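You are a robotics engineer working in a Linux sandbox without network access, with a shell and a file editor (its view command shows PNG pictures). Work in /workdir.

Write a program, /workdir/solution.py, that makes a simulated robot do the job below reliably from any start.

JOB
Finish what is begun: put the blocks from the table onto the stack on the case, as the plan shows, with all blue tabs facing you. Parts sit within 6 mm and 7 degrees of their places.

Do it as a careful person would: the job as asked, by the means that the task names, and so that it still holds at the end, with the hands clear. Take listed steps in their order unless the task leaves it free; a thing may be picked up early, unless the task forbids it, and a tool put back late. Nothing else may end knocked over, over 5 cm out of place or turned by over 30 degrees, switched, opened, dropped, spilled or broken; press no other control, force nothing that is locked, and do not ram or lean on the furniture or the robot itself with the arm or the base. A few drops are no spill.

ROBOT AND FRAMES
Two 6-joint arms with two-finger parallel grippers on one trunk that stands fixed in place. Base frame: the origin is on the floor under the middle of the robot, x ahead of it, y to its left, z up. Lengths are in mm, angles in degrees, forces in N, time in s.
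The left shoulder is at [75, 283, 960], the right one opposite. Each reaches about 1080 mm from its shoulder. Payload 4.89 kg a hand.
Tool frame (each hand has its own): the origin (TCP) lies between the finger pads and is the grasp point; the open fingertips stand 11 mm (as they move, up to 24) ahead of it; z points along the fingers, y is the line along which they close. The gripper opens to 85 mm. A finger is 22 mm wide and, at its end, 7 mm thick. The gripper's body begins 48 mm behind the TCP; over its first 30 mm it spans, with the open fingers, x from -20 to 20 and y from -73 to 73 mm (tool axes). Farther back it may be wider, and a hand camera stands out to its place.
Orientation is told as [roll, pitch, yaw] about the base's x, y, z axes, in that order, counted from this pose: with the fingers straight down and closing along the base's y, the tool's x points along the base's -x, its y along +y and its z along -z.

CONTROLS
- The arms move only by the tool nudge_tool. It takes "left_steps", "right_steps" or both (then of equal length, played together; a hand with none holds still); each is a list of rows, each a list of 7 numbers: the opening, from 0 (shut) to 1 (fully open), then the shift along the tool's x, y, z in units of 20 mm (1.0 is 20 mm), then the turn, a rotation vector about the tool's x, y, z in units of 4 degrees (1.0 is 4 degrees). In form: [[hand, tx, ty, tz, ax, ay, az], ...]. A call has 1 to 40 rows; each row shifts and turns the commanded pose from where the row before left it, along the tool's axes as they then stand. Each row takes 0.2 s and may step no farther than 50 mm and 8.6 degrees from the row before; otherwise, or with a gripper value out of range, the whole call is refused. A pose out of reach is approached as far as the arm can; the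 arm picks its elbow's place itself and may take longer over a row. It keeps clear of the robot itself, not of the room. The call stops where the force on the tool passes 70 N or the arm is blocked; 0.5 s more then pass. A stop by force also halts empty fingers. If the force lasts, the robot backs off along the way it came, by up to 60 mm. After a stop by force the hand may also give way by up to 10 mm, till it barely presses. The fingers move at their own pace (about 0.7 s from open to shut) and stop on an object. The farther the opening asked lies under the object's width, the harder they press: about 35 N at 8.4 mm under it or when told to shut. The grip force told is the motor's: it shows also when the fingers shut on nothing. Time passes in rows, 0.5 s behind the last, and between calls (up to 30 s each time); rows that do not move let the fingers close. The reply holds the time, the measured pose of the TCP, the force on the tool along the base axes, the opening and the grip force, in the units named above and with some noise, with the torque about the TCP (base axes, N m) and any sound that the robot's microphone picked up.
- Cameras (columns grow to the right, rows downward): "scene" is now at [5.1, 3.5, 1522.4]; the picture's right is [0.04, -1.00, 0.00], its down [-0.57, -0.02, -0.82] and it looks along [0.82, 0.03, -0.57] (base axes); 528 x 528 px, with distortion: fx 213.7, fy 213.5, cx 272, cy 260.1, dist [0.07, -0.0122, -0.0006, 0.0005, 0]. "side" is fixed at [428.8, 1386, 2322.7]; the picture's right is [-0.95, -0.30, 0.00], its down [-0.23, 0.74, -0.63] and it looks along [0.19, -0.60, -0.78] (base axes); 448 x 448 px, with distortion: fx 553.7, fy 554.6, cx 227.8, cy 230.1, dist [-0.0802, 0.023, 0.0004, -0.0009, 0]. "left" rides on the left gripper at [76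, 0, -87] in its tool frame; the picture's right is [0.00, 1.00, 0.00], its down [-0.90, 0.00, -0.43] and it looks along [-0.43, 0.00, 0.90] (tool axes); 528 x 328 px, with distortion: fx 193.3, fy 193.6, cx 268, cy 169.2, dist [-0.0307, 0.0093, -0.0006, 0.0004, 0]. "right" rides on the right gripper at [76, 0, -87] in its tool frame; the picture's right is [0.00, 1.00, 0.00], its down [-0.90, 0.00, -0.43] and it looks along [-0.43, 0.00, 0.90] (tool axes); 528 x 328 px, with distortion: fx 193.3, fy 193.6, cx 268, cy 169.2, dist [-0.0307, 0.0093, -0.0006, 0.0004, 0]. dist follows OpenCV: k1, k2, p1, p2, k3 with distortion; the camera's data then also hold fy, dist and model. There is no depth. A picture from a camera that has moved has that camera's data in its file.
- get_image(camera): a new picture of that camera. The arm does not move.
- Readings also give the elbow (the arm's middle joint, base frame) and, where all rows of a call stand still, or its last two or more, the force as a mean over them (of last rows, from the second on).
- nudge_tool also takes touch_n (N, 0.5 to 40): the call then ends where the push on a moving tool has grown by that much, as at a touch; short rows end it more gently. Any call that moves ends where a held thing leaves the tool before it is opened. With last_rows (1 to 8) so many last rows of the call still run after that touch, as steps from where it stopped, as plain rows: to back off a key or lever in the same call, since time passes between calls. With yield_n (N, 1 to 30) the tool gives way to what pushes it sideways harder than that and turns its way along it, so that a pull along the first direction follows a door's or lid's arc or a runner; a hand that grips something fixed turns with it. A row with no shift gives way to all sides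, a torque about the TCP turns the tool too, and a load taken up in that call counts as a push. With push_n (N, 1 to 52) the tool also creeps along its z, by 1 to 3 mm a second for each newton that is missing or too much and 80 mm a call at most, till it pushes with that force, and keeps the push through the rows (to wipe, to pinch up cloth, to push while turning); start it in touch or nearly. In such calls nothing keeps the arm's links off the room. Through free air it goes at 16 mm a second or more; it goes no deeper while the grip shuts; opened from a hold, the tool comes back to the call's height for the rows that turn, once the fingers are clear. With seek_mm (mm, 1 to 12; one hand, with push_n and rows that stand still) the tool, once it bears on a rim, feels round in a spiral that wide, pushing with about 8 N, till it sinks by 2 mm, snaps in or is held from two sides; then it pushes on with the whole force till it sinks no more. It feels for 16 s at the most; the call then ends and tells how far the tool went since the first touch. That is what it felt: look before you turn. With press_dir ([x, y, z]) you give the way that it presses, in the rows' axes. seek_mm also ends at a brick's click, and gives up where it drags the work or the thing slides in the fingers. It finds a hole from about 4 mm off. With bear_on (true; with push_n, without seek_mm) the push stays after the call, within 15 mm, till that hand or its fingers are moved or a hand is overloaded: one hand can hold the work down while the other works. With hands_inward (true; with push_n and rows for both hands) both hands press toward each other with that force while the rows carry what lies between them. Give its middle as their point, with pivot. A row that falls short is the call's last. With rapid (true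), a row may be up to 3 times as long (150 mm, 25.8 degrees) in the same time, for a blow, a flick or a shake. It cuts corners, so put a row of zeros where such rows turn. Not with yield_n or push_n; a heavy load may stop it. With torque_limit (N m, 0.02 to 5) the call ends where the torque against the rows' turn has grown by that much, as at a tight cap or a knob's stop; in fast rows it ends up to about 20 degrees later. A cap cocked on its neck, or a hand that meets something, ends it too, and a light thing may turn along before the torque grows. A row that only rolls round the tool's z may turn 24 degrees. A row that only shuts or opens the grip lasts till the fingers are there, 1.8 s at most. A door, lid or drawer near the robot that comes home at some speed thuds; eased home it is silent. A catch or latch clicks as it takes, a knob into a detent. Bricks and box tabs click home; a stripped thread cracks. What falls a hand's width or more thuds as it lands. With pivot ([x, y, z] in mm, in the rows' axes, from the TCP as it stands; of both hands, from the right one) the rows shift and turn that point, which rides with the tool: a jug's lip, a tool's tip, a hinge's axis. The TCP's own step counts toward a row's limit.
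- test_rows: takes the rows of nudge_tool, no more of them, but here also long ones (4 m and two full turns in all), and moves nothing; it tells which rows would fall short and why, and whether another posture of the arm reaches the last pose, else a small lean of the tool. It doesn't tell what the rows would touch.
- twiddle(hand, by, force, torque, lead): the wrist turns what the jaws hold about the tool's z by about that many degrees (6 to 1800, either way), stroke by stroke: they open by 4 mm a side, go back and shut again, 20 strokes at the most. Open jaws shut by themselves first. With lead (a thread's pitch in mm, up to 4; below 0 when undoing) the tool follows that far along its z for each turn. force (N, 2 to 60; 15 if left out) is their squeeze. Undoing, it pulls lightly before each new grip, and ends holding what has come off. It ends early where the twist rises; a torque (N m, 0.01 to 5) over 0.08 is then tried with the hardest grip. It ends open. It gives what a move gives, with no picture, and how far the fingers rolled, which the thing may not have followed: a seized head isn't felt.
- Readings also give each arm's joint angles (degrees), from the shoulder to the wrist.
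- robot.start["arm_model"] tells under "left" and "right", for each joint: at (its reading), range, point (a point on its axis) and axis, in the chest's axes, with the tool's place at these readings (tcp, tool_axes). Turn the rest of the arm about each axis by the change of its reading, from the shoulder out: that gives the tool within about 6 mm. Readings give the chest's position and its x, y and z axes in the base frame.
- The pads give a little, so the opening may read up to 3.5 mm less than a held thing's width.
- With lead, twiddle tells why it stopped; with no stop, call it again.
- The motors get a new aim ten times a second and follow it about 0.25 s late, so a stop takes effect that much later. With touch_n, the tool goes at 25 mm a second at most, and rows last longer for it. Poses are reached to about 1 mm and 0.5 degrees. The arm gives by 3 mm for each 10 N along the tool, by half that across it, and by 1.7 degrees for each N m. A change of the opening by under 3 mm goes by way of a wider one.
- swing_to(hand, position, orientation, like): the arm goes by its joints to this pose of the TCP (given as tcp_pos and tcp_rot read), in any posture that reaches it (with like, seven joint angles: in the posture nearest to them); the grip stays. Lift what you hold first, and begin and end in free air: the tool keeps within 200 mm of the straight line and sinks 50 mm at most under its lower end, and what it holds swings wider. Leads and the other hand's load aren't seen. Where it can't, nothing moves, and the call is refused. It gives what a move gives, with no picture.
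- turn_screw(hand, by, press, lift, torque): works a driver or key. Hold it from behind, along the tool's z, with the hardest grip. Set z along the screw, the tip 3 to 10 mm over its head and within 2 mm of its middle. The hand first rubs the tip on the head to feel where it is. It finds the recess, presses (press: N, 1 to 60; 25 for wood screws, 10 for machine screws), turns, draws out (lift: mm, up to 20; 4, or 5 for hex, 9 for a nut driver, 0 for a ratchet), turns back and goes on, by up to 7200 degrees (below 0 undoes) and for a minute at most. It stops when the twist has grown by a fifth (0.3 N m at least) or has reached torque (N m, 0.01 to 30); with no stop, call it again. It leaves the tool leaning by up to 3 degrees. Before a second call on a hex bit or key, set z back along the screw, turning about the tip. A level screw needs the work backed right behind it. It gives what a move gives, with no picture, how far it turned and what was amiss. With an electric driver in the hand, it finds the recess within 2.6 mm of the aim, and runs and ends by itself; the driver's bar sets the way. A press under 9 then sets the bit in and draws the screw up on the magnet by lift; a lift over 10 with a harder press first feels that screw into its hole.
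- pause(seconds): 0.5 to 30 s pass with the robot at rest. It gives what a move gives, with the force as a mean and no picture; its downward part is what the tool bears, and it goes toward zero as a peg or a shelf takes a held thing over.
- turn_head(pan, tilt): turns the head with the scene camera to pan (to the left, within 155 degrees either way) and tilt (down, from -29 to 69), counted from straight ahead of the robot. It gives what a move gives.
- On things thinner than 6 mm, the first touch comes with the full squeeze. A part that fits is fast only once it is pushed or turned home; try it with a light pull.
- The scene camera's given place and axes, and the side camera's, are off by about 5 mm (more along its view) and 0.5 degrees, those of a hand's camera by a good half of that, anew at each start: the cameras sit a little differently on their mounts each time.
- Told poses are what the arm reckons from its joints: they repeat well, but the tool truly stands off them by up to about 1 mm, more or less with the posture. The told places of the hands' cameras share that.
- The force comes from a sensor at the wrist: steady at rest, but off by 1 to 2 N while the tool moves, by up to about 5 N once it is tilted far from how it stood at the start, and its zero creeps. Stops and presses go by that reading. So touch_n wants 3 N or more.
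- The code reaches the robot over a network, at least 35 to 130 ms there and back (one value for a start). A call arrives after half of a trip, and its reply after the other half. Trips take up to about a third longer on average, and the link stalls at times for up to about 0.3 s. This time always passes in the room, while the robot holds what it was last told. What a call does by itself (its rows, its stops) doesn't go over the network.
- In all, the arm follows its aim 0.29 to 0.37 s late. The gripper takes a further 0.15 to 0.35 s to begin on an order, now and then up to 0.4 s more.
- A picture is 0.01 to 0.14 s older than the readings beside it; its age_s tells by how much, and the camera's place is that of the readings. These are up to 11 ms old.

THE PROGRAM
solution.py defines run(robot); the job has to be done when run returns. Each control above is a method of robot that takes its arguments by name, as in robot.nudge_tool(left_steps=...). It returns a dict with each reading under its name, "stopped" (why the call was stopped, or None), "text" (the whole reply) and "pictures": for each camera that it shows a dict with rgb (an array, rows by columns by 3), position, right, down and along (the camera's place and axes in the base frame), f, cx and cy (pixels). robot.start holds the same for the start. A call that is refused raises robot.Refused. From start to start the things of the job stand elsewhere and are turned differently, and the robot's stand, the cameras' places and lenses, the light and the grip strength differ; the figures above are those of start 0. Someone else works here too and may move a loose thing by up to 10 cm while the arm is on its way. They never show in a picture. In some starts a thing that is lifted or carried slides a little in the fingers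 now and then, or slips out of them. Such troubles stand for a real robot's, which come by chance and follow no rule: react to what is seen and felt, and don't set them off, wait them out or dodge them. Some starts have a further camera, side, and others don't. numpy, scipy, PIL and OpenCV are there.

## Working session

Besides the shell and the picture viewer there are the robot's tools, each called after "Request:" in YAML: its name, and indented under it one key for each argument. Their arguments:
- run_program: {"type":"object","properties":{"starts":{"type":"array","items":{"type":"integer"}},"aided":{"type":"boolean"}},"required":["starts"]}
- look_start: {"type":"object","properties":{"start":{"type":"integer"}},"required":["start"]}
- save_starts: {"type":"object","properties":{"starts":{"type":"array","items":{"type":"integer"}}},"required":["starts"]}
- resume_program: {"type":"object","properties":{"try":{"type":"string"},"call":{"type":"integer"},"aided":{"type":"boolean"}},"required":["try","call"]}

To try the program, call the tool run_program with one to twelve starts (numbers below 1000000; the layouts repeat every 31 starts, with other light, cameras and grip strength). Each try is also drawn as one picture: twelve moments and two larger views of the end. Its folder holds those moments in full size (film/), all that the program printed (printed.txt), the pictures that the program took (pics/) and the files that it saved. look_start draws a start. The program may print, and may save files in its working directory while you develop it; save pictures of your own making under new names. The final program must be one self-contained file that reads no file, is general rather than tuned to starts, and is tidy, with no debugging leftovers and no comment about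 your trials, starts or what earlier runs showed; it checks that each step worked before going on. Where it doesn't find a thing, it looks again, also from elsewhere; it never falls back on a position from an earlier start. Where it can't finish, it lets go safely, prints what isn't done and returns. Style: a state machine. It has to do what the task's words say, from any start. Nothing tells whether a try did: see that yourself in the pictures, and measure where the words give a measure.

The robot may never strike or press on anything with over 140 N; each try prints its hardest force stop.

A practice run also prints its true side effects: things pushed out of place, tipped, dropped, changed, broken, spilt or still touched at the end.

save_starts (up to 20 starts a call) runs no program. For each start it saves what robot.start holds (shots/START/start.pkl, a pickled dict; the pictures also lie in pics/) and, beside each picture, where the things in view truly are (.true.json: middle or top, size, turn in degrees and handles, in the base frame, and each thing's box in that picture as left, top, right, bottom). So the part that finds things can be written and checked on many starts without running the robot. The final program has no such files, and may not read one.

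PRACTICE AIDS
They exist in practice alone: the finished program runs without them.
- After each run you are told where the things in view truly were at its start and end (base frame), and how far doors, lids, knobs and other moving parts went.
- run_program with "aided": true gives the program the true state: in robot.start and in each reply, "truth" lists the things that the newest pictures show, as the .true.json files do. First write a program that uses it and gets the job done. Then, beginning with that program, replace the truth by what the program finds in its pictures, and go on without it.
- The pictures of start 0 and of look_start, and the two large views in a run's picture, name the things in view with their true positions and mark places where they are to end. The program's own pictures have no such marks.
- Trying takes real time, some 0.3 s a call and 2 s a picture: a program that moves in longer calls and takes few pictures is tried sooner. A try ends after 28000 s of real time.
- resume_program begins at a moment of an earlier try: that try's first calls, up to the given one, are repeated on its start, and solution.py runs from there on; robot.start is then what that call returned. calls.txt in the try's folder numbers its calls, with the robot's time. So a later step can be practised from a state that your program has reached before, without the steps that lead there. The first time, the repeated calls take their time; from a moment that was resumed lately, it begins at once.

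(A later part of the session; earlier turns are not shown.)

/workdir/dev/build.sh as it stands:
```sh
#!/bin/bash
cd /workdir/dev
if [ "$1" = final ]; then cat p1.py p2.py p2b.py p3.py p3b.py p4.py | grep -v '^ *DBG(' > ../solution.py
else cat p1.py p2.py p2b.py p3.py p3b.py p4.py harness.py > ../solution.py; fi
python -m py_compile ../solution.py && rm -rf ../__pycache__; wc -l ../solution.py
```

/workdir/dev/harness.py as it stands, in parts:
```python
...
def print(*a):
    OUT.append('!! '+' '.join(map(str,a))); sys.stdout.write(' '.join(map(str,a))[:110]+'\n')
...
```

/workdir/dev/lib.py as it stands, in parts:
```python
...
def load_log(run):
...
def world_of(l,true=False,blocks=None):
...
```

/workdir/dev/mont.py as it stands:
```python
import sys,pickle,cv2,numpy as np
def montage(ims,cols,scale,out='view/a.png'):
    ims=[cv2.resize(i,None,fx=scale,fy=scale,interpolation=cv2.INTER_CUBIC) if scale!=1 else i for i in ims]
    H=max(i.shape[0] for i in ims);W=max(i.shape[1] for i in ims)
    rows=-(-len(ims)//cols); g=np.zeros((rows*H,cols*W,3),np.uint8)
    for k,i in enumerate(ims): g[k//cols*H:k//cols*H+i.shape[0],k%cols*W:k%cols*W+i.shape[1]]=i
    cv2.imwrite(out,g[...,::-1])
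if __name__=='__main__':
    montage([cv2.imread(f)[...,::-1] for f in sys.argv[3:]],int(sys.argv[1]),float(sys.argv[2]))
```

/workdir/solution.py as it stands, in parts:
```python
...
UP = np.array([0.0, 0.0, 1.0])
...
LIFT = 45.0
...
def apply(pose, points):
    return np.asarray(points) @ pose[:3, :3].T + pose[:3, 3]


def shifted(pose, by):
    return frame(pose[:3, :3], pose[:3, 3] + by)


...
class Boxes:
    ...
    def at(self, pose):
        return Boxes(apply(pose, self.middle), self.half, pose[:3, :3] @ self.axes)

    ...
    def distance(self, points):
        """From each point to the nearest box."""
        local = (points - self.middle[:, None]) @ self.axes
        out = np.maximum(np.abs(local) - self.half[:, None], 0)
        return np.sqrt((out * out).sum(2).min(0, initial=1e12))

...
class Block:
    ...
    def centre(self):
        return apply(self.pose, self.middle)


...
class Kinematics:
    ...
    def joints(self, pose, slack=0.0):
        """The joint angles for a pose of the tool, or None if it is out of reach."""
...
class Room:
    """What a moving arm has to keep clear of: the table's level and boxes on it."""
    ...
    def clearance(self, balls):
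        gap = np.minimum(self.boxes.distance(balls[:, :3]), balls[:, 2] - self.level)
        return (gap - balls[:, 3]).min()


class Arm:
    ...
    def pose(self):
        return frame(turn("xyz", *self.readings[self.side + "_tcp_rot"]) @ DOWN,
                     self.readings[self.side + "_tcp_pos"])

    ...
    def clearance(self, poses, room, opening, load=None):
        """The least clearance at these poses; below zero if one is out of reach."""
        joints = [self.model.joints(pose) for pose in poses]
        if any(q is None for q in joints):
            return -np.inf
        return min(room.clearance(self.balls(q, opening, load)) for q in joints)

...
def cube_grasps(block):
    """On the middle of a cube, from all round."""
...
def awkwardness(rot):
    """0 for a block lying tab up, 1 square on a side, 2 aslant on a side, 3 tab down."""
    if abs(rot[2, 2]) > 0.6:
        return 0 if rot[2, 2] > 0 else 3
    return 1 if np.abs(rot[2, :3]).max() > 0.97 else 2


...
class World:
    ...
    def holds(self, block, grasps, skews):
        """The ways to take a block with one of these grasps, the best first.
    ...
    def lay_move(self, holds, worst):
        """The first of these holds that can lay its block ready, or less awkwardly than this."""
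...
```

```bash
cd /workdir; sed -n 420,440p solution.py; cat dev/p3b.py; cat dev/harness.py; cat dev/lib.py; cat dev/truth.py; cat dev/err.py
```

```text
                return [nodes[i] for i in way]

    def travel(self, goal, room):
        """Go to a pose by a clear way, with a soft start and end."""
        corners = self.route(goal, room)
        pace = (40, 8) if self.load is None else (28, 7)
        joints = np.vstack([corners[0]] + [self.sweep(a, b, *pace)[1:]
                                           for a, b in zip(corners, corners[1:])])
        last = len(joints) - 1
        times = np.unique(np.r_[np.arange(last + 1), 0.35, last - 0.35])
        joints = np.transpose([np.interp(times, np.arange(last + 1), q) for q in joints.T])
        stopped = self.follow([self.model.forward(q)[0] for q in joints])
        if stopped or not near(self.pose, goal, 8, 3):
            raise Trouble(f"the {self.side} arm did not arrive ({stopped})")


# ---------------------------------------------------------------- seeing

# Ranges of hue (degrees) and saturation, and the least brightness.
PALETTE = {
    "red": (-3, 17, 0.6, 2, 0.15), "orange": (17, 31, 0.68, 2, 0.2),


# ---------------------------------------------------------------- finding things

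UPRIGHT = turn("xz", 90, -90)
ANY_TURN = Rotation.random(700, random_state=0).as_matrix()

# How freely a fit may shift along x, y, z and turn about them.
FREE = [20, 20, 20, 10, 10, 10]
RESTING = [20, 20, 3, 0.05, 0.05, 20]
STANDING = [20, 20, 20, 0.01, 0.01, 10]
UNTURNED = [10, 10, 10, 0.01, 0.01, 0.01]
ALONG_PADS = [10, 0.5, 10, 0.01, 0.01, 0.01]
BETWEEN_PADS = [10, 0.5, 10, 0.01, 15, 0.01]

# Merits of a fit.
SURE = 0.58
GOOD = 0.5
LIKELY = 0.38


def sightings(views, colour, hidden):
    """Where patches of a colour that could be a block lie: (how many pictures agree, view, point).

    What the pictures show of the hidden boxes is left out."""
    found, shares = [], [view.share(colour) * view.usable for view in views]
    for view, share in zip(views, shares):
        pixels = np.argwhere(share > 0.5)
        mask = np.zeros(share.shape, bool)
        if len(pixels):
            rays = view.rays(view.flatten(pixels[:, ::-1]))
            mask[share > 0.5] = hidden.first_hit(view.eye, rays)[0] < 0
        mask = ndimage.binary_opening(mask, np.ones((4, 4)))
        mask |= (view.share("tab") > 0.5) & ndimage.binary_dilation(mask, iterations=10)
        for pixels in blobs(ndimage.binary_closing(mask, np.ones((7, 7))), 150):
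            flat = view.flatten(pixels)
            angles = (1 + (flat * flat).sum(1)) ** -1.5 / view.focal.prod()
            away = np.sqrt(5 * CUBE ** 2 / angles.sum()) * np.linspace(0.5, 1.3, 60)
            points = view.eye + np.outer(away, unit(angles @ view.rays(flat)))
            votes = sum(sample(s, other.project(points)) for other, s in zip(views, shares))
            found.append((votes.max(), view, points[votes > votes.max() - 0.5].mean(0)))
    return sorted(found, key=lambda sighting: -sighting[0])


def find_stack(world, views):
    """Find the stack's frame from its lowest blocks, and tell whether they were found."""
    rots = [turn("z", yaw) @ UPRIGHT for yaw in range(-60, 61, 15)]
    best = Fit(None, 0.3)
    for block in (b for b in world.blocks if b.bottom == 0):
        model = Model.of((block, block.slot))
        poses = [frame(rot, point - rot @ block.middle) @ inv(block.slot)
                 for _, _, point in sightings(views, block.colour, world.board)[:6] for rot in rots]
        best = better(best, model.best_fit(views, poses, world.board, STANDING))
    if best.pose is None:
        return False
    standing = [b for b in world.blocks if b.model.best_fit(
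        views, [best.pose @ b.slot], world.board, STANDING).merit > LIKELY]
    if len(standing) < 2:
        return False
    world.stack = best.pose
    world.level = world.level or world.case_top()
    for block in standing:
        block.stacked, block.pose = True, world.place(block)
    return track_stack(world, views, STANDING)


def track_stack(world, views, freedom=UNTURNED):
    """Fit the standing blocks as one, and tell whether they were found."""
    standing = world.standing()
    if not standing:
        return True
    model = Model.of(*((b, inv(world.stack) @ b.pose) for b in standing))
    stack, support = model.fit(views, world.stack, world.room(*standing).boxes, freedom)
    DBG('track', to_step(inv(world.stack) @ stack), round(support, 2))
    if support > 0.35:
        world.move_stack(stack)
    return support > 0.35


def check_stack(world, views, blocks=None):
    """See which blocks stand in the stack, and note those that are not where they should be."""
    crooked = world.crooked()
    for block in blocks or [b for b in world.blocks if b.stacked or b.pose is None]:
        believed = block.pose if block.stacked else world.place(block)
        poses = [believed @ frame(turn("y", yaw)) for yaw in (0, -12, 12)]
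        pose, merit = refit(world, block, views, poses)
        DBG('check', block.colour, pose is not None and to_step(inv(believed) @ pose), round(merit, 2))
        block.stacked = merit > LIKELY and near(pose, world.place(block), 26, 25)
        if not block.stacked:
            block.pose = None
        elif block in crooked or not near(pose, believed, 3.5, 4):
            block.pose = pose
        else:
            block.pose = believed


def find_gains(world, views):
    """The gains of red, green and blue that make the case's lid grey in a camera's pictures."""
    across = np.linspace(0, max(b.column for b in world.blocks) * PITCH, 15)
    lid = apply(world.stack, [(x, -CUBE / 2, z) for x in across for z in (50, 70)])
    colours = [colour for view in views for colour in sample(view.raw, view.project(lid))
               * sample(view.usable, view.project(lid))[:, None] if colour.min() > 0.2]
    grey = np.median(colours, 0) if len(colours) > 20 else np.ones(3)
    return np.clip(grey.mean() / grey, 0.8, 1.25)


def find_level(world, views):
    """The table's height, roughly, from the blocks that lie on it."""
    seen = [s for block in world.loose() for s in sightings(views, block.colour, world.board)[:3]]
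    heights = [point[2] - CUBE / 2 for votes, _, point in seen if votes > 1.5]
    return np.median(heights or [world.level])


def refit(world, block, views, poses):
    """The best fit of a loose block near these poses; level, unless it clearly leans."""
    others = world.room(block).boxes
    fit = block.model.best_fit(views, poses, others, RESTING)
    if fit.pose is not None:
        leaning = block.model.best_fit(views, [fit.pose], others, FREE)
        if leaning.merit > fit.merit + 0.02 and apart(fit.pose, leaning.pose)[1] > 3:
            return leaning
    return fit


def guesses(world, block, views):
    """Sets of poses that a loose block may have, the commonest first."""
    if block.pose is not None:
        yield [block.pose]
    others = world.room(block).boxes
    seen, rests = sightings(views, block.colour, others), block.rests()

    def likeliest(options):
        options.sort(key=lambda option: -block.model.overlap([option[0]], option[1], others))
        return [pose for _, pose in options[:60]]

    for group in (rests[:1], rests[1:]):
        options, levels = [], (world.level, world.case_top())
        for (_, view, point), rest, level in itertools.product(seen, group, levels):
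            height = apply(block.lying(rest, point, level), block.middle)[2]
            stretch = (height - view.eye[2]) / (point - view.eye)[2]
            spot = view.eye + stretch * (point - view.eye)
            if 0.6 < stretch < 1.4 and world.surface(spot) == level:
                options += [(view, block.lying(turn("z", yaw) @ rest, spot, level))
                            for yaw in range(0, 360, 15)]
        yield likeliest(options)
    aloft = [(view, point) for _, view, point in seen if 0 < point[2] - world.level < 320]
    yield likeliest([(view, frame(rot, point - rot @ block.middle))
                     for view, point in aloft[:4] for rot in ANY_TURN])


def find_block(world, block, views):
    """The pose of a loose block, or None."""
    best = Fit(None, LIKELY)
    for poses in guesses(world, block, views):
        best = better(best, refit(world, block, views, poses))
        DBG('find', block.colour, len(poses), round(best.merit, 2))
        if best.merit > SURE:
            break
    return best.pose


def find_hold(world, arm, view):
    """The pose of the block in a hand; it may have slid or turned between the pads."""
    block, axes = arm.load, view.tool[:3, :3]
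    others, believed = world.room(block).boxes, view.tool @ inv(arm.grasp)
    pads = view.tool @ frame(pos=(0, 0, fingertip(view.opening) - 6))
    poses = [pads @ frame(turn("y", angle), (x, 0, z)) @ inv(pads) @ believed
             for x, z, angle in itertools.product((-7, 0, 7), (-5, 0, 5, 10), range(-30, 31, 10))]
    straight = block.model.best_fit([view], [believed], others, ALONG_PADS, axes)
    turned = better(block.model.best_fit([view], poses, others, BETWEEN_PADS, axes, tries=4),
                    block.model.best_fit([view], [believed], others, BETWEEN_PADS, axes))
    DBG('hold', *[(f.pose is not None and to_step(inv(believed) @ f.pose), round(f.merit, 2)) for f in (straight, turned)])
    if better(straight, turned).merit < LIKELY:
        raise Trouble(f"the {block.name} is not to be seen in the hand")
    doubt = 0.01 + 0.004 * apart(believed, better(straight, turned).pose)[1]
    return turned.pose if turned.merit > straight.merit + doubt else straight.pose


def find_spots(world, views):
    """Points of the table that are well away from its edges and from foreign things."""
    grid = np.mgrid[300:1400:25, -1100:1100:25].astype(float)
    points = np.c_[grid.reshape(2, -1).T, np.full(grid[0].size, world.level)]
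    boxes, wood, looks = world.room().boxes, 0, 0
    for view in views:
        pixels, rays = view.project(points), unit(points - view.eye)
        shown = sample(view.usable, pixels) * (boxes.first_hit(view.eye, rays)[0] < 0)
        wood, looks = wood + shown * sample(view.share("wood"), pixels), looks + shown
    table = (wood > 0.4 * looks) | (boxes.distance(points) < np.where(looks > 0.5, 20, 70))
    margin = ndimage.distance_transform_edt(table.reshape(grid[0].shape), 25)
    labels, _ = ndimage.label(margin >= 100)
    return grid[:, labels == np.bincount(labels.ravel(), minlength=2)[1:].argmax() + 1].T

import pickle,traceback,sys,copy,time
np.set_printoptions(precision=1,suppress=True,linewidth=200)
LOG=[]; OUT=[]; FORCE=False
def DBG(*a): OUT.append('    '+' '.join(str(x) for x in a).replace('array','').replace('np.float64',''))
def print(*a):
    OUT.append('!! '+' '.join(map(str,a))); sys.stdout.write(' '.join(map(str,a))[:110]+'\n')
class Spy:
    def __init__(s,robot): s.r=robot; s.start=robot.start; s.Refused=robot.Refused; s.job=None; s.state=''
    def nudge_tool(s,**k):
        key='left_steps' if 'left_steps' in k else 'right_steps'
        if FORCE and s.state=='carry' and s.job.world.blocks.index(s.job.move.block)==s.drop[0] and len(k[key])>5:
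            n=max(1,int(len(k[key])*s.drop[1])); DBG('FORCED DROP',s.drop); s.drop=(-1,0)
            s.r.nudge_tool(**{key:k[key][:n]}); r=s.r.nudge_tool(**{key:[[.4]+[0]*6]*6+[[0]*7]*4}); r['stopped']='dropped'; return r
        r=s.r.nudge_tool(**k); side='left' if 'left_steps' in k else 'right'
        h=[l for l in r['text'].split('\n') if 'heard' in l]
        if r['stopped'] or h or s.state in ('seat','take') and len(k[side+'_steps'])>2: DBG('nudge',r['t'],r[side+'_tcp_pos'],r[side+'_contact_force'],r[side+'_opening'],r['stopped'] or '',h or '')
        return r
    def get_image(s,camera):
        r=s.r.get_image(camera=camera); a=s.job.arms[camera=='right']; w=s.job.world; m=s.job.move
        LOG.append(dict(picture=r['pictures'][camera],pose=a.pose,opening=a.opening,side=camera,tag=s.state,truth=r.get('truth'),mount=a.mount,grasp=a.grasp,load=a.load and a.load.name,
            block=m and m.block.name,belief=[(b.name,b.pose,b.stacked) for b in w.blocks],stack=w.stack,level=w.level,board=(w.board.middle,w.board.half,w.board.axes),spots=w.spots))
        if m and m.block.pose is not None and r.get('truth'):
            b=m.block; P=a.pose@inv(a.grasp) if a.load else b.pose; c=apply(P,(b.corners.max(0)+b.corners.min(0))/2)
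            t=min([t for t in r['truth'] if 'centre' in t],key=lambda t:np.linalg.norm(t['centre']-c))
            DBG('pic',len(LOG)-1,'truth-belief',t['centre']-c,t.get('yaw'),t.get('tilt'))
        else: DBG('pic',len(LOG)-1)
        return r
def run(robot):
    spy=Spy(robot); job=spy.job=Job(spy)
    rng=np.random.default_rng(int(np.sum(robot.start['pictures']['left']['rgb']))); spy.drop=(rng.integers(3,10),rng.uniform(.15,1)); spy.fake=rng.integers(1,40)
    for n in 'survey choose approach take lift lay carry lower straighten seat release inspect recover give_up finish'.split():
        def wrap(f,n=n):
            def g():
                spy.state=n; m=job.move
                if FORCE and n=='choose':
                    spy.fake-=1; w=job.world
                    if spy.fake==0 and w.loose() and w.loose()[0].pose is not None:
                        b=w.loose()[0]
                        for _ in range(50):
                            p=shifted(b.pose@frame(turn('z',rng.uniform(-30,30))),[*rng.uniform(-70,70,2),0])
                            if w.stack_move(b,p): DBG('FORCED MOVE',apart(p,b.pose)); b.pose=p; break
                OUT.append(f"{n} t={job.arms[0].readings['t']} "+(f"{m.block.colour} {m.arm.side} {m.grasp.opening}" if m else '')); return f()
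            g.__name__=n; return g
        setattr(job,n,wrap(getattr(job,n)))
    try: job.run()
    except Exception: OUT.append(traceback.format_exc()); print('CRASH')
    finally:
        open('out.txt','w').write('\n'.join(OUT)+'\n'); pickle.dump(LOG,open('log.pkl','wb'))
import sys,time,glob,pickle,os
sys.path.insert(0,'/workdir/dev')
exec(''.join(open(f'/workdir/dev/{n}.py').read() for n in ('p1','p2','p2b','p3','p3b','p4','truth') if os.path.exists(f'/workdir/dev/{n}.py')))
from lay import layout
from mont import montage
np.set_printoptions(precision=2,suppress=True,linewidth=200)
def draw(view,items,scale=2,others=None):
    im=(np.clip(view.rgb,0,1)*255).astype(np.uint8).copy()
    im=cv2.resize(im,None,fx=scale,fy=scale,interpolation=cv2.INTER_CUBIC)
    u=cv2.resize(view.usable,None,fx=scale,fy=scale)
    cs,_=cv2.findContours((u<0.5).astype(np.uint8),cv2.RETR_LIST,cv2.CHAIN_APPROX_NONE); cv2.drawContours(im,cs,-1,(255,0,255),1)
    for bx in items:
        P=bx.points().reshape(-1,8,3)
        for p in P:
            q=((view.project(p)+0.5)*scale-0.5)
            for i in range(8):
                for k in (1,2,4):
                    if i&k==0:
                        mid=(p[i]+p[i|k])/2; d=np.linalg.norm(mid-view.eye)
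                        if bx.first_hit(view.eye,unit(mid-view.eye)[None])[1][0]>d-1:
                            cv2.line(im,tuple((q[i]*16).astype(int).tolist()),tuple((q[i|k]*16).astype(int).tolist()),(255,255,0),1,cv2.LINE_AA,4)
    return im
def load_runs(pat='runs/00[78]*/log.pkl'):
    out=[]
    for f in sorted(glob.glob(pat)):
        L=pickle.load(open(f,'rb'))
        for side in ('left','right'):
            m=find_mount([View(l['picture'],l['pose'],CAMERA_MOUNT,l['opening']) for l in L if l['tag']=='survey' and l['side']==side])
            for l in L:
                if l['side']==side: l['mount']=m; l['view']=View(l['picture'],l['pose'],m,l['opening']); l['run']=f[5:16]
        out.append(L)
    return out
def DBG(*a): pass
class Rb: start=pickle.load(open('/workdir/shots/0/start.pkl','rb'))
def make_arms():
    rd=dict(Rb.start); return [Arm(Rb,s,rd) for s in ('left','right')]
def fresh_blocks(): return stacking_order([Block(*p) for p in PLAN])
BL=fresh_blocks()
def load_log(run):
    L=pickle.load(open(f'/workdir/runs/{run}/log.pkl','rb'))
    for i,l in enumerate(L):
        l['mount']=[k for k in L if k['side']==l['side']][-1]['mount']; l['i']=i; l['run']=run
    w=world_of([l for l in L if l['stack'] is not None][0])
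    for side in ('left','right'):
        g=find_gains(w,[view_of(dict(l)) for l in L[:10] if l['side']==side])
        for l in L:
            if l['side']==side: l['gains']=g
    return L
def view_of(l):
    if 'view' not in l: l['view']=View(l['picture'],l['pose'],l['opening'],l['mount'],l.get('gains',1))
    return l['view']
def world_of(l,true=False,blocks=None):
    import copy
    w=World(make_arms()); w.blocks=[copy.copy(b) for b in blocks or BL]; w.stack=l['stack']; w.level=l['level']; w.board=Boxes(*l['board']); w.spots=l['spots']
    for b,(n,p,s) in zip(w.blocks,l['belief']):
        b.pose,b.stacked=p,s
        if n==l['load']: b.pose=l['pose']@inv(l['grasp'])
        if true and p is not None:
            mid=(b.corners.max(0)+b.corners.min(0))/2; c=apply(b.pose,mid)
            t=min([t for t in l['truth'] if 'block' in t['name']],key=lambda t:np.linalg.norm(t['centre']-c))
            if np.linalg.norm(t['centre']-c)<25:
                R=turn('z',t['yaw'])@turn('x',t['tilt'] if abs(t['tilt']-90)>1.5 else 90); b.pose=frame(R,np.array(t['centre'])-R@mid)
    w.cur=next((b for b in w.blocks if b.name==l['block']),None)
    return w
def draw_match(view,model,pose,others,scale=4,reach=2,size=None):
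    e=model.outline(view,pose,others); sh,di=find_edges(view,e,reach)
    im=cv2.resize((np.clip(view.rgb,0,1)**0.7*255).astype(np.uint8),None,fx=scale,fy=scale,interpolation=cv2.INTER_CUBIC)
    for p,n,s,d in zip(e.pixel,e.normal,sh,di):
        a=(p+.5)*scale-.5; b=(p+n*np.clip(s,-4,4)+.5)*scale-.5
        cv2.circle(im,tuple((a*16).astype(int).tolist()),24,(255,255,255),-1,cv2.LINE_AA,4)
        if d>.08: cv2.circle(im,tuple((b*16).astype(int).tolist()),int(12+24*d),(0,255,0),-1,cv2.LINE_AA,4)
    P=e.pixel; lo=np.maximum((P.min(0)-10)*scale,0).astype(int); hi=((P.max(0)+10)*scale).astype(int)
    return im[lo[1]:hi[1],lo[0]:hi[0]]
def show(ims,cols=3,name='a'):
    h=max(i.shape[0] for i in ims); w=max(i.shape[1] for i in ims)
    ims=[np.pad(i,((0,h-i.shape[0]),(0,w-i.shape[1]),(0,0))) for i in ims]; ims+=[ims[0]*0]*(-len(ims)%cols)
    cv2.imwrite(f'/workdir/view/{name}.png',np.vstack([np.hstack(ims[i:i+cols]) for i in range(0,len(ims),cols)])[...,::-1])
PLAN=[('red',[(6,0),(7,0),(6,1),(7,1)],(7,0)),('green',[(3,0),(4,0),(5,0),(3,1)],(4,0)),('purple',[(0,0),(1,0),(2,0),(2,1)],(1,0)),
('yellow',[(1,1),(1,2),(2,2),(2,3)],(1,2)),('blue',[(4,1),(4,2),(3,2),(3,3)],(4,2)),('white',[(5,1),(5,2),(5,3),(6,2)],(5,2)),
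('pink',[(0,1),(0,2),(0,3),(1,3)],(0,2)),('teal',[(7,2),(7,3),(7,4),(6,3)],(7,3)),('red',[(4,3),(4,4),(5,4),(6,4)],(5,4)),('orange',[(0,4),(1,4),(2,4),(3,4)],(1,4))]
def true_blocks(things):
    out=[]
    for (c,cells,tab),t in zip(PLAN,things):
        b=Block(c,cells,tab)
        R=turn('z',t['yaw'])@turn('x',t['tilt'])
        mid=(b.corners.max(0)+b.corners.min(0))/2
        b.pose=frame(R,np.array(t['centre'])-R@mid); b.stacked=t['tilt']>80
        out.append(b)
    return out
def true_stack(blocks):
    T=blocks[1].pose@inv(blocks[1].slot)
    x=round(T[0,3]/50)*50; y=round((T[1,3]-3.5*PITCH)/50)*50+3.5*PITCH
    T[:3,3]=[x,y,820+CUBE/2]
    return T
def true_room(blocks,stack,skip=()):
    bx=Boxes([[3.5*PITCH,-CUBE/2-40,0]],[[190,40,110]]).at(stack)
    for b in blocks:
        if b not in skip: bx=bx+b.solid.at(b.pose)
    return Room(740,bx)
def true_world(arms,things):
    w=World(arms); w.blocks=true_blocks(things); w.stack=true_stack(w.blocks); w.level=740.; w.blocks=stacking_order(w.blocks)
    cx,cy=w.stack[0,3],w.stack[1,3]-131.25
    w.spots=np.array([(cx+x,cy+y) for x in range(-120,150,25) for y in range(-500,560,25)],float)
    return w
import numpy as np
OFF=np.array([-112.5,-18.75,93.75,75,0,-75,112.5,-112.5,-56.25,75])
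def err(name,cx,cy,s):
    p=np.array(s.split(),float).reshape(10,2); e=np.hypot(p[:,0]-cx-.5,p[:,1]-cy-OFF); print(name,'worst',e.max().round(1),'mm, block',e.argmax())
```

```bash
cd /workdir; ls runs/027_start930008/pics | grep -v json | tr '\n' ' '; sed -n 195,240p runs/027_start930008/calls.txt | tr '\n' ';'
```

```text
000_left.png 000_right.png 000_scene.png 000_side.png 005_left.png 008_left.png 012_left.png 015_left.png 019_left.png 024_right.png 027_right.png 031_right.png 034_right.png 038_right.png 044_left.png 053_left.png 058_left.png 067_left.png 073_right.png 082_right.png 087_right.png 091_right.png 099_right.png 104_left.png 113_left.png 118_left.png 126_left.png 150_left.png 154_left.png 163_left.png 167_left.png 175_left.png 183_left.png 210_left.png 213_left.png 222_left.png 226_left.png 234_left.png 241_left.png 261_left.png 265_left.png 273_left.png 282_left.png 285_left.png 288_left.png 291_left.png 295_left.png 299_right.png 302_right.png 305_right.png 308_right.png 311_right.png 317_left.png 320_left.png 323_left.png 326_left.png 330_right.png 334_right.png 337_right.png 340_right.png 344_left.png 347_left.png 351_left.png 354_left.png 357_left.png 361_right.png 364_right.png 367_right.png 370_right.png 374_right.png 378_left.png 381_left.png 385_left.png 388_left.png 391_left.png 395_right.png 398_right.png 401_right.png 404_right.png 407_right.png 412_left.png 415_left.png 418_left.png 421_left.png 425_right.png 428_right.png 431_right.png 435_right.png 195 310.4 s nudge_tool;196 310.5 s get_image;197 312.5 s nudge_tool;198 313.4 s nudge_tool;199 314.2 s nudge_tool;200 317.9 s nudge_tool;201 318.9 s nudge_tool;202 319.8 s nudge_tool;203 319.8 s get_image;204 321.3 s nudge_tool;205 322.2 s nudge_tool;206 323.0 s nudge_tool;207 326.9 s nudge_tool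;208 327.9 s nudge_tool;209 328.8 s nudge_tool;210 328.8 s get_image;211 330.3 s nudge_tool;212 331.1 s nudge_tool;213 332.0 s nudge_tool;214 333.4 s nudge_tool;215 334.7 s nudge_tool;216 335.9 s nudge_tool;217 337.0 s nudge_tool;218 337.8 s nudge_tool;219 339.1 s nudge_tool;220 340.1 s nudge_tool;221 341.0 s nudge_tool;222 342.2 s nudge_tool;223 343.3 s nudge_tool;224 344.1 s nudge_tool;225 345.4 s nudge_tool;226 347.0 s nudge_tool;227 348.9 s nudge_tool;228 349.7 s nudge_tool;229 349.7 s get_image;230 355.7 s nudge_tool;231 356.5 s nudge_tool;232 356.6 s get_image;233 358.0 s nudge_tool;234 360.4 s nudge_tool;235 362.5 s nudge_tool;236 363.5 s nudge_tool;237 365.1 s nudge_tool;238 366.2 s nudge_tool;239 367.1 s nudge_tool;240 367.1 s get_image;
```

```bash
cd /workdir; sed -n 240,256p runs/027_start930008/calls.txt | tr '\n' ';'; python - <<'E'
import cv2,numpy as np
ims=[cv2.imread(f'/workdir/runs/027_start930008/pics/{n}_left.png') for n in ('265','273','222','226','288','320')]
ims=[cv2.resize(i,None,fx=1.4,fy=1.4,interpolation=cv2.INTER_CUBIC) for i in ims]
cv2.imwrite('/workdir/view/a.png',np.vstack([np.hstack(ims[i:i+2]) for i in (0,2,4)]))
E
```

```text
240 367.1 s get_image;241 372.8 s nudge_tool;242 373.5 s nudge_tool;243 374.5 s nudge_tool;244 376.4 s nudge_tool;245 378.0 s nudge_tool;246 383.3 s nudge_tool;247 384.2 s nudge_tool;248 384.2 s get_image;249 386.5 s nudge_tool;250 387.4 s nudge_tool;251 387.4 s get_image;252 390.1 s nudge_tool;253 390.9 s nudge_tool;254 391.0 s get_image;255 393.3 s nudge_tool;256 394.1 s nudge_tool;
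```

View /workdir/view/a.png

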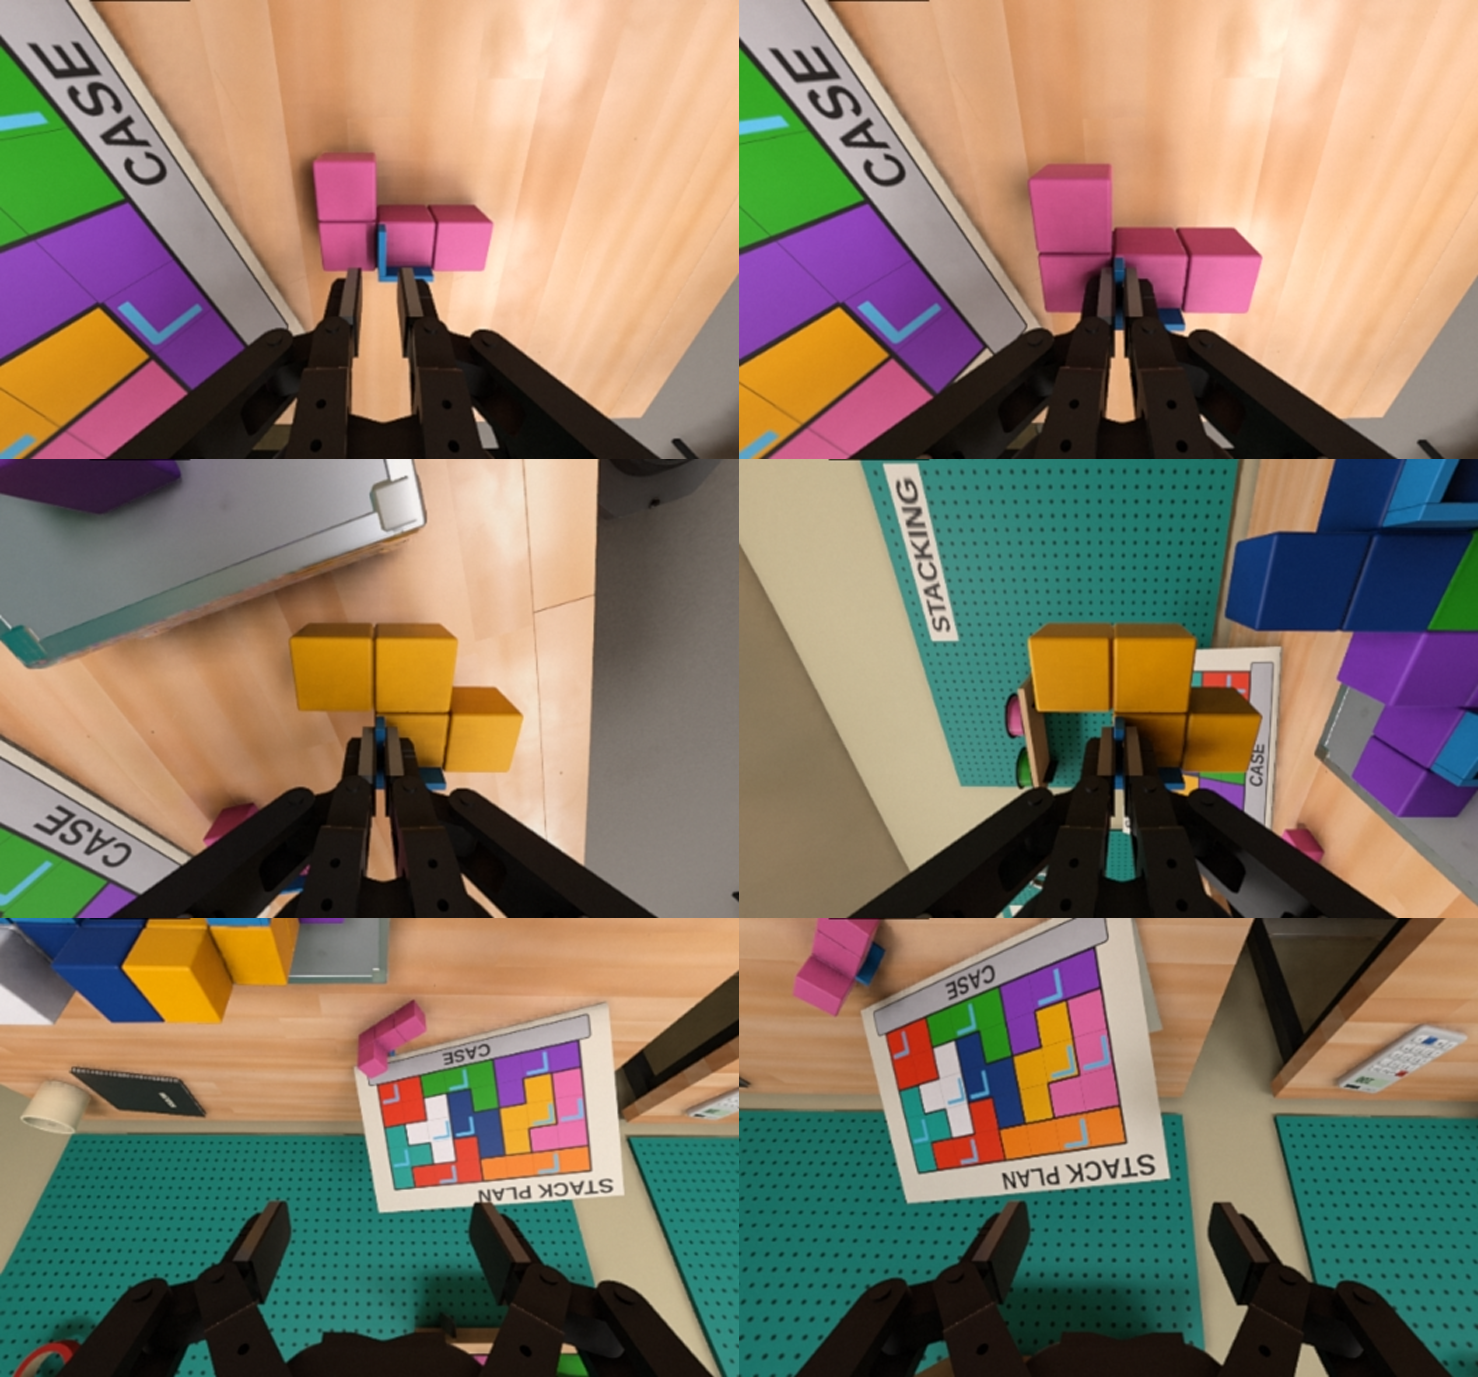

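```bash
cd /workdir; cat dev/t4.py; cat dev/lay.py; nproc; ls runs | grep -E '^0(13|14|26)' | tr '\n' ' '; dev/build.sh
```

```text
exec(open('dev/lib.py').read())
class Rb: start=pickle.load(open('shots/0/start.pkl','rb'))
rd=dict(Rb.start); arms=[Arm(Rb,s,rd) for s in ('left','right')]
for i in range(int(sys.argv[1])):
    w=true_world(arms,layout(i)); print(i,end=': ')
    for b in w.loose():
        if not w.stack_move(b,b.pose):
            t=time.time(); m=w.relay_move(b)
            if m: b.pose=m.target
            print(b.colour,m and m.grasp.opening,round(time.time()-t,1),end='; ')
print()
for b in w.loose():
    s=w.way_down(b); print(b.colour,round(w.spread(b),2),np.array(s).round(1).tolist()); b.stacked=True; b.pose=w.place(b,0,s[-1][1])
import json,glob,pickle
def layout(i):
    best=[]
    for f in glob.glob(f'/workdir/shots/{i%31}/pics/*.true.json'):
        t=[x for x in json.load(open(f))['things'] if 'block' in x['name']]
        if len(t)>len(best): best=t
    return best
if __name__=='__main__':
    for i in range(31):
        t=layout(i); print(i,len(t),''.join(x['name'][0] for x in t),end='; ')
2
013_start121 013_start122 013_start123 013_start125 013_start126 013_start128 013_start129 013_start130 013_start131 013_start132 014_start126 026_start118 026_start119 026_start1204 026_start1214 026_start129 026_start620030 1753 ../solution.py
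```

Request:
resume_program:
  try: "027_start930008"
  call: 245
  aided: true

```text
start 930008: the program crashed; ended at 378 s after 0 calls; force stops 0; side effects: none; picture: runs/028_start930008/film.png
truly, at the start (base frame, mm): square block middle [843.0, -163.0, 857.0], turned -90.0 degrees; l-shaped block middle [843.0, -69.0, 857.0], turned -90.0 degrees; l-shaped block middle [844.0, 43.0, 857.0], turned -90.0 degrees; zigzag block middle [780.0, 214.0, 765.0], turned -107.0 degrees; zigzag block middle [927.0, 220.0, 765.0], turned -80.0 degrees; t-shaped block middle [817.0, 459.0, 765.0], turned 71.0 degrees; l-shaped block middle [936.0, 347.0, 765.0], turned -91.0 degrees; t-shaped block middle [871.0, -477.0, 765.0], turned 116.0 degrees; l-shaped block middle [1070.0, -263.0, 765.0], turned 10.0 degrees; straight block middle [716.0, -328.0, 765.0], turned -54.0 degrees
truly, at the end (base frame, mm): square block middle [843.0, -163.0, 857.0], turned -90.0 degrees; l-shaped block middle [844.0, -67.0, 857.0], turned -90.0 degrees; l-shaped block middle [844.0, 45.0, 857.0], turned -90.0 degrees; zigzag block middle [844.0, 28.0, 913.0], turned -91.0 degrees; zigzag block middle [843.0, -47.0, 913.0], turned -90.0 degrees; t-shaped block middle [845.0, -123.0, 913.0], turned -90.0 degrees; l-shaped block middle [1076.0, 155.0, 777.0], turned -51.0 degrees; t-shaped block middle [871.0, -477.0, 765.0], turned 116.0 degrees; l-shaped block middle [889.0, -328.0, 765.0], turned 30.0 degrees; straight block middle [716.0, -328.0, 765.0], turned -54.0 degrees; small aluminium case middle [843.0, -50.0, 780.0], turned -90.0 degrees
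Traceback (most recent call last):
  File "solution.py", line 1735, in run
    rng=np.random.default_rng(int(np.sum(robot.start['pictures']['left']['rgb']))); spy.drop=(rng.integers(3,10),rng.uniform(.15,1)); spy.fake=rng.integers(1,40)
                                         ~~~~~~~~~~~~~~~~~~~~~~~^^^^^^^^
KeyError: 'left'
```

```bash
cd /workdir; python - <<'E'
p='dev/harness.py'; s=open(p).read()
s=s.replace("int(np.sum(robot.start['pictures']['left']['rgb']))","int(np.sum(robot.start.get('pictures',{}).get('left',{}).get('rgb',0)))")
open(p,'w').write(s)
E
dev/build.sh; cat dev/probe4.py; ls runs | tail -3
```

```text
1753 ../solution.py

def run(robot):
    job=Job(robot); w=job.world; arm=job.arms[0]; arm.asked=0.0; arm.mount=shifted(CAMERA_MOUNT,(-0.28,1.63,0.03))
    w.blocks=stacking_order([Block(*p) for p in PLAN]); w.level=740.; w.stack=frame(UPRIGHT,(800,31.25,820+CUBE/2))
    for b in w.blocks[:4]: b.stacked=True; b.pose=w.place(b)
    b=w.blocks[4]; g=min(tab_grasps(),key=lambda g:apart(arm.pose@inv(g.pose),w.place(b))[1]); arm.load=b; arm.grasp=g.pose
    job.move=Move(b,arm,g,g.pose,None); state=job.lower; m=job.measure
    def see(n):
        r=robot.get_image(camera='left'); print(n,job.arms[0].readings['t'],arm.pose[:3,3],arm.opening,arm.force,[(t['centre'],t['yaw'],t.get('tilt')) for t in r['truth'] if t['name'].startswith('t-')][:1])
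    track_stack(w,[job.measure()])
    goal=w.place(b,82,3.6)@arm.grasp
    arm.line(goal,0.6); see('turned'); arm.rest(10); see('rested')
    for i in range(4):
        print(arm.shift(-10*UP,2.5,touch_n=4)); see('down')
027_start930009
027_start930010
028_start930008
```

Request:
resume_program:
  try: "027_start930008"
  call: 245
  aided: true

```text
start 930008: the program ran to its end; ended at 639 s after 148 calls; force stops 0; side effects: none; picture: runs/029_start930008/film.png
truly, at the start (base frame, mm): square block middle [843.0, -163.0, 857.0], turned -90.0 degrees; l-shaped block middle [843.0, -69.0, 857.0], turned -90.0 degrees; l-shaped block middle [844.0, 43.0, 857.0], turned -90.0 degrees; zigzag block middle [780.0, 214.0, 765.0], turned -107.0 degrees; zigzag block middle [927.0, 220.0, 765.0], turned -80.0 degrees; t-shaped block middle [817.0, 459.0, 765.0], turned 71.0 degrees; l-shaped block middle [936.0, 347.0, 765.0], turned -91.0 degrees; t-shaped block middle [871.0, -477.0, 765.0], turned 116.0 degrees; l-shaped block middle [1070.0, -263.0, 765.0], turned 10.0 degrees; straight block middle [716.0, -328.0, 765.0], turned -54.0 degrees
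truly, at the end (base frame, mm): square block middle [843.0, -163.0, 857.0], turned -90.0 degrees; l-shaped block middle [844.0, -67.0, 857.0], turned -90.0 degrees; l-shaped block middle [844.0, 45.0, 857.0], turned -90.0 degrees; zigzag block middle [844.0, 28.0, 913.0], turned -91.0 degrees; zigzag block middle [843.0, -47.0, 913.0], turned -90.0 degrees; t-shaped block middle [845.0, -123.0, 913.0], turned -90.0 degrees; l-shaped block middle [1076.0, 155.0, 777.0], turned -51.0 degrees; t-shaped block middle [871.0, -477.0, 765.0], turned 116.0 degrees; l-shaped block middle [889.0, -328.0, 765.0], turned 30.0 degrees; straight block middle [716.0, -328.0, 765.0], turned -54.0 degrees
Not done: the pink block of column 1, row 3 is not on the stack; the teal block of column 8, row 4 is not on t
```

```bash
cd /workdir; cp dev/final_027.py solution.py; grep -E 'pink|^[a-z]' runs/029_start930008/out.txt | cut -c1-120 | head -40
cat > dev/t40.py <<'E'
exec(open('dev/lib.py').read())
L=load_log('029_start930008'); l=L[10]; w=world_of(l); b=[b for b in w.blocks if b.colour=='pink'][0]
print(b.pose,b.centre(),awkwardness(b.pose)); print(w.board.middle,w.board.half,w.board.axes)
print('board dist',w.board.distance(apply(b.pose,b.skin)).min())
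for sk in ((0,),(-8,8),(-16,16),(-24,24)):
    h=w.holds(b,cube_grasps(b),sk); print(sk,len(h),h and w.lay_move(h,1) is not None,h and w.lay_move(h,2) is not None)
room,own=w.room(b),Room(boxes=b.solid.at(b.pose)); arm=w.arms[0]
for g in cube_grasps(b):
    tool=b.pose@g.pose
    if tool[2,2]>-.3 or arm.model.joints(tool) is None: continue
    poses=[shifted(tool,-k*tool[:3,2]) for k in (0,22,45)]
    print(g.point,tool[:3,2],tool[:3,1],round(arm.clearance(poses+[shifted(tool,LIFT*UP)],room,g.opening),1),round(arm.clearance(poses,own,g.opening),1),'board',round(arm.clearance(poses,Room(boxes=w.board),g.opening),1),'table',round(arm.clearance(poses,Room(740),g.opening),1))
E
python dev/t40.py
```

```text
survey t=378.0 
    check pink [ 4.6  0.2  5.1  0.  21.8  0. ] 0.08
    find pink 60 0.38
    find pink 60 0.4
    find pink 0 0.4
choose t=417.5 
survey t=417.5 
    find pink 1 0.75
choose t=482.6 
survey t=482.6 
    find pink 1 0.75
choose t=530.7 
survey t=530.7 
    find pink 1 0.74
choose t=583.5 
survey t=583.5 
    find pink 1 0.71
choose t=627.4 
give_up t=627.4 
finish t=627.4 
!! Not done: the pink block of column 1, row 3 is not on the stack; the teal block of column 8, row 4 is not on the stac
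[[   0.      0.64    0.77 1047.45]
 [  -0.     -0.77    0.64  150.03]
 [   1.     -0.     -0.    786.09]
 [   0.      0.      0.      1.  ]] [1053.46  142.83  795.47] 1
[[1177.41  311.93  877.17]] [[214.2 163.8  10. ]] [[[ 0.34  0.46 -0.82]
  [-0.94  0.17 -0.3 ]
  [-0.    0.87  0.49]]]
board dist 59.16386751666052
(0,) 11 False True
(-8, 8) 19 False True
(-16, 16) 20 False True
(-24, 24) 16 False True
[  0.  -37.5   0. ] [ 0.6  -0.72 -0.34] [ 0.77  0.64 -0.  ] -36.5 11.2 board 77.3 table -21.7
[  0.  -37.5   0. ] [ 0.56 -0.66 -0.5 ] [ 0.77  0.64 -0.  ] -12.4 8.3 board 78.0 table 2.4
[  0.  -37.5   0. ] [ 0.49 -0.59 -0.64] [ 0.77  0.64 -0.  ] 12.2 6.7 board 78.8 table 27.0
[  0.  -37.5   0. ] [ 0.41 -0.49 -0.77] [ 0.77  0.64 -0.  ] 21.3 6.7 board 79.6 table 39.2
[  0.  -37.5   0. ] [ 0.32 -0.38 -0.87] [ 0.77  0.64 -0.  ] 21.2 8.3 board 80.2 table 40.5
[  0.  -37.5   0. ] [ 0.6  -0.72 -0.34] [-0.77 -0.64  0.  ] -26.7 11.2 board 77.3 table -11.9
[  0.  -37.5   0. ] [ 0.56 -0.66 -0.5 ] [-0.77 -0.64  0.  ] 22.3 8.3 board 78.0 table 37.1
[  0.  -37.5   0. ] [ 0.49 -0.59 -0.64] [-0.77 -0.64  0.  ] 23.3 6.7 board 78.8 table 38.1
[  0.  -37.5   0. ] [ 0.41 -0.49 -0.77] [-0.77 -0.64  0.  ] 21.3 6.7 board 79.6 table 39.2
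[  0.  -37.5   0. ] [ 0.32 -0.38 -0.87] [-0.77 -0.64  0.  ] 21.2 8.3 board 80.2 table 40.5
[ 0.  37.5  0. ] [ 0.56 -0.66 -0.5 ] [ 0.77  0.64 -0.  ] -12.4 -10.1 board 55.8 table 2.4
[ 0.  37.5  0. ] [ 0.49 -0.59 -0.64] [ 0.77  0.64 -0.  ] 12.2 -3.2 board 56.5 table 27.0
[ 0.  37.5  0. ] [ 0.56 -0.66 -0.5 ] [-0.77 -0.64  0.  ] 13.5 -10.1 board 55.8 table 37.1
[ 0.  37.5  0. ] [ 0.49 -0.59 -0.64] [-0.77 -0.64  0.  ] 23.3 -3.2 board 56.5 table 38.1
[37.5 37.5  0. ] [ 0.56 -0.66 -0.5 ] [ 0.77  0.64 -0.  ] 25.1 8.3 board 74.2 table 39.9
[37.5 37.5  0. ] [ 0.49 -0.59 -0.64] [ 0.77  0.64 -0.  ] 49.7 6.7 board 75.0 table 64.5
[37.5 37.5  0. ] [ 0.56 -0.66 -0.5 ] [-0.77 -0.64  0.  ] 40.2 8.3 board 74.2 table 74.6
[37.5 37.5  0. ] [ 0.49 -0.59 -0.64] [-0.77 -0.64  0.  ] 54.6 6.7 board 75.0 table 75.6
```

```bash
cd /workdir; grep -n -A42 'def read_plan' dev/p2b.py; grep -n -B1 -A22 'def board' dev/p2b.py
```

```text
90:def read_plan(views):
91-    """The plan's blocks as the nearest pictures show them, and a box around its board."""
92-    readings = [(view, *plan) for view in views for plan in plans_in(view)]
93-    if not readings:
94-        raise Trouble("the plan cannot be read")
95-    readings.sort(key=lambda reading: -cv2.contourArea(np.float32(reading[2])))
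96-    texts = [[(b.name, b.cells) for b in blocks] for _, blocks, _ in readings]
97-    likeliest = max(texts, key=lambda text: (len(text), texts[:4].count(text)))
98-    view, blocks, corners = readings[texts.index(likeliest)]
99-    columns, rows = np.max([cell for b in blocks for cell in b.cells], 0) + 1.0
100-    square = np.array([(0, rows, 0), (columns, rows, 0), (columns, 0, 0), (0, 0, 0)])
101-    _, rot, pos = cv2.solvePnP(square, corners, np.eye(3), None)
102-
103-    def sheet(cell):
104-        return view.pose @ frame(cv2.Rodrigues(rot)[0], cell * pos[:, 0])
105-
106-    def agreement(cell):
107-        return sum(sample(other.share(b.colour), other.project(
108-            apply(sheet(cell), cell * np.c_[np.add(b.cells, within), np.zeros(4)]))).sum()
109-            for other in views for b in blocks for within in (0.15, 0.85))
110-
111-    cell = max(np.arange(15.0, 60.0), key=agreement)
112-    board = Boxes([(cell * columns / 2, cell * (rows / 2 + 0.2), -10)],
113-                  [(cell * (columns / 2 + 1.1), cell * (rows / 2 + 1.4), 10)])
114-    return blocks, board.at(sheet(cell))
```

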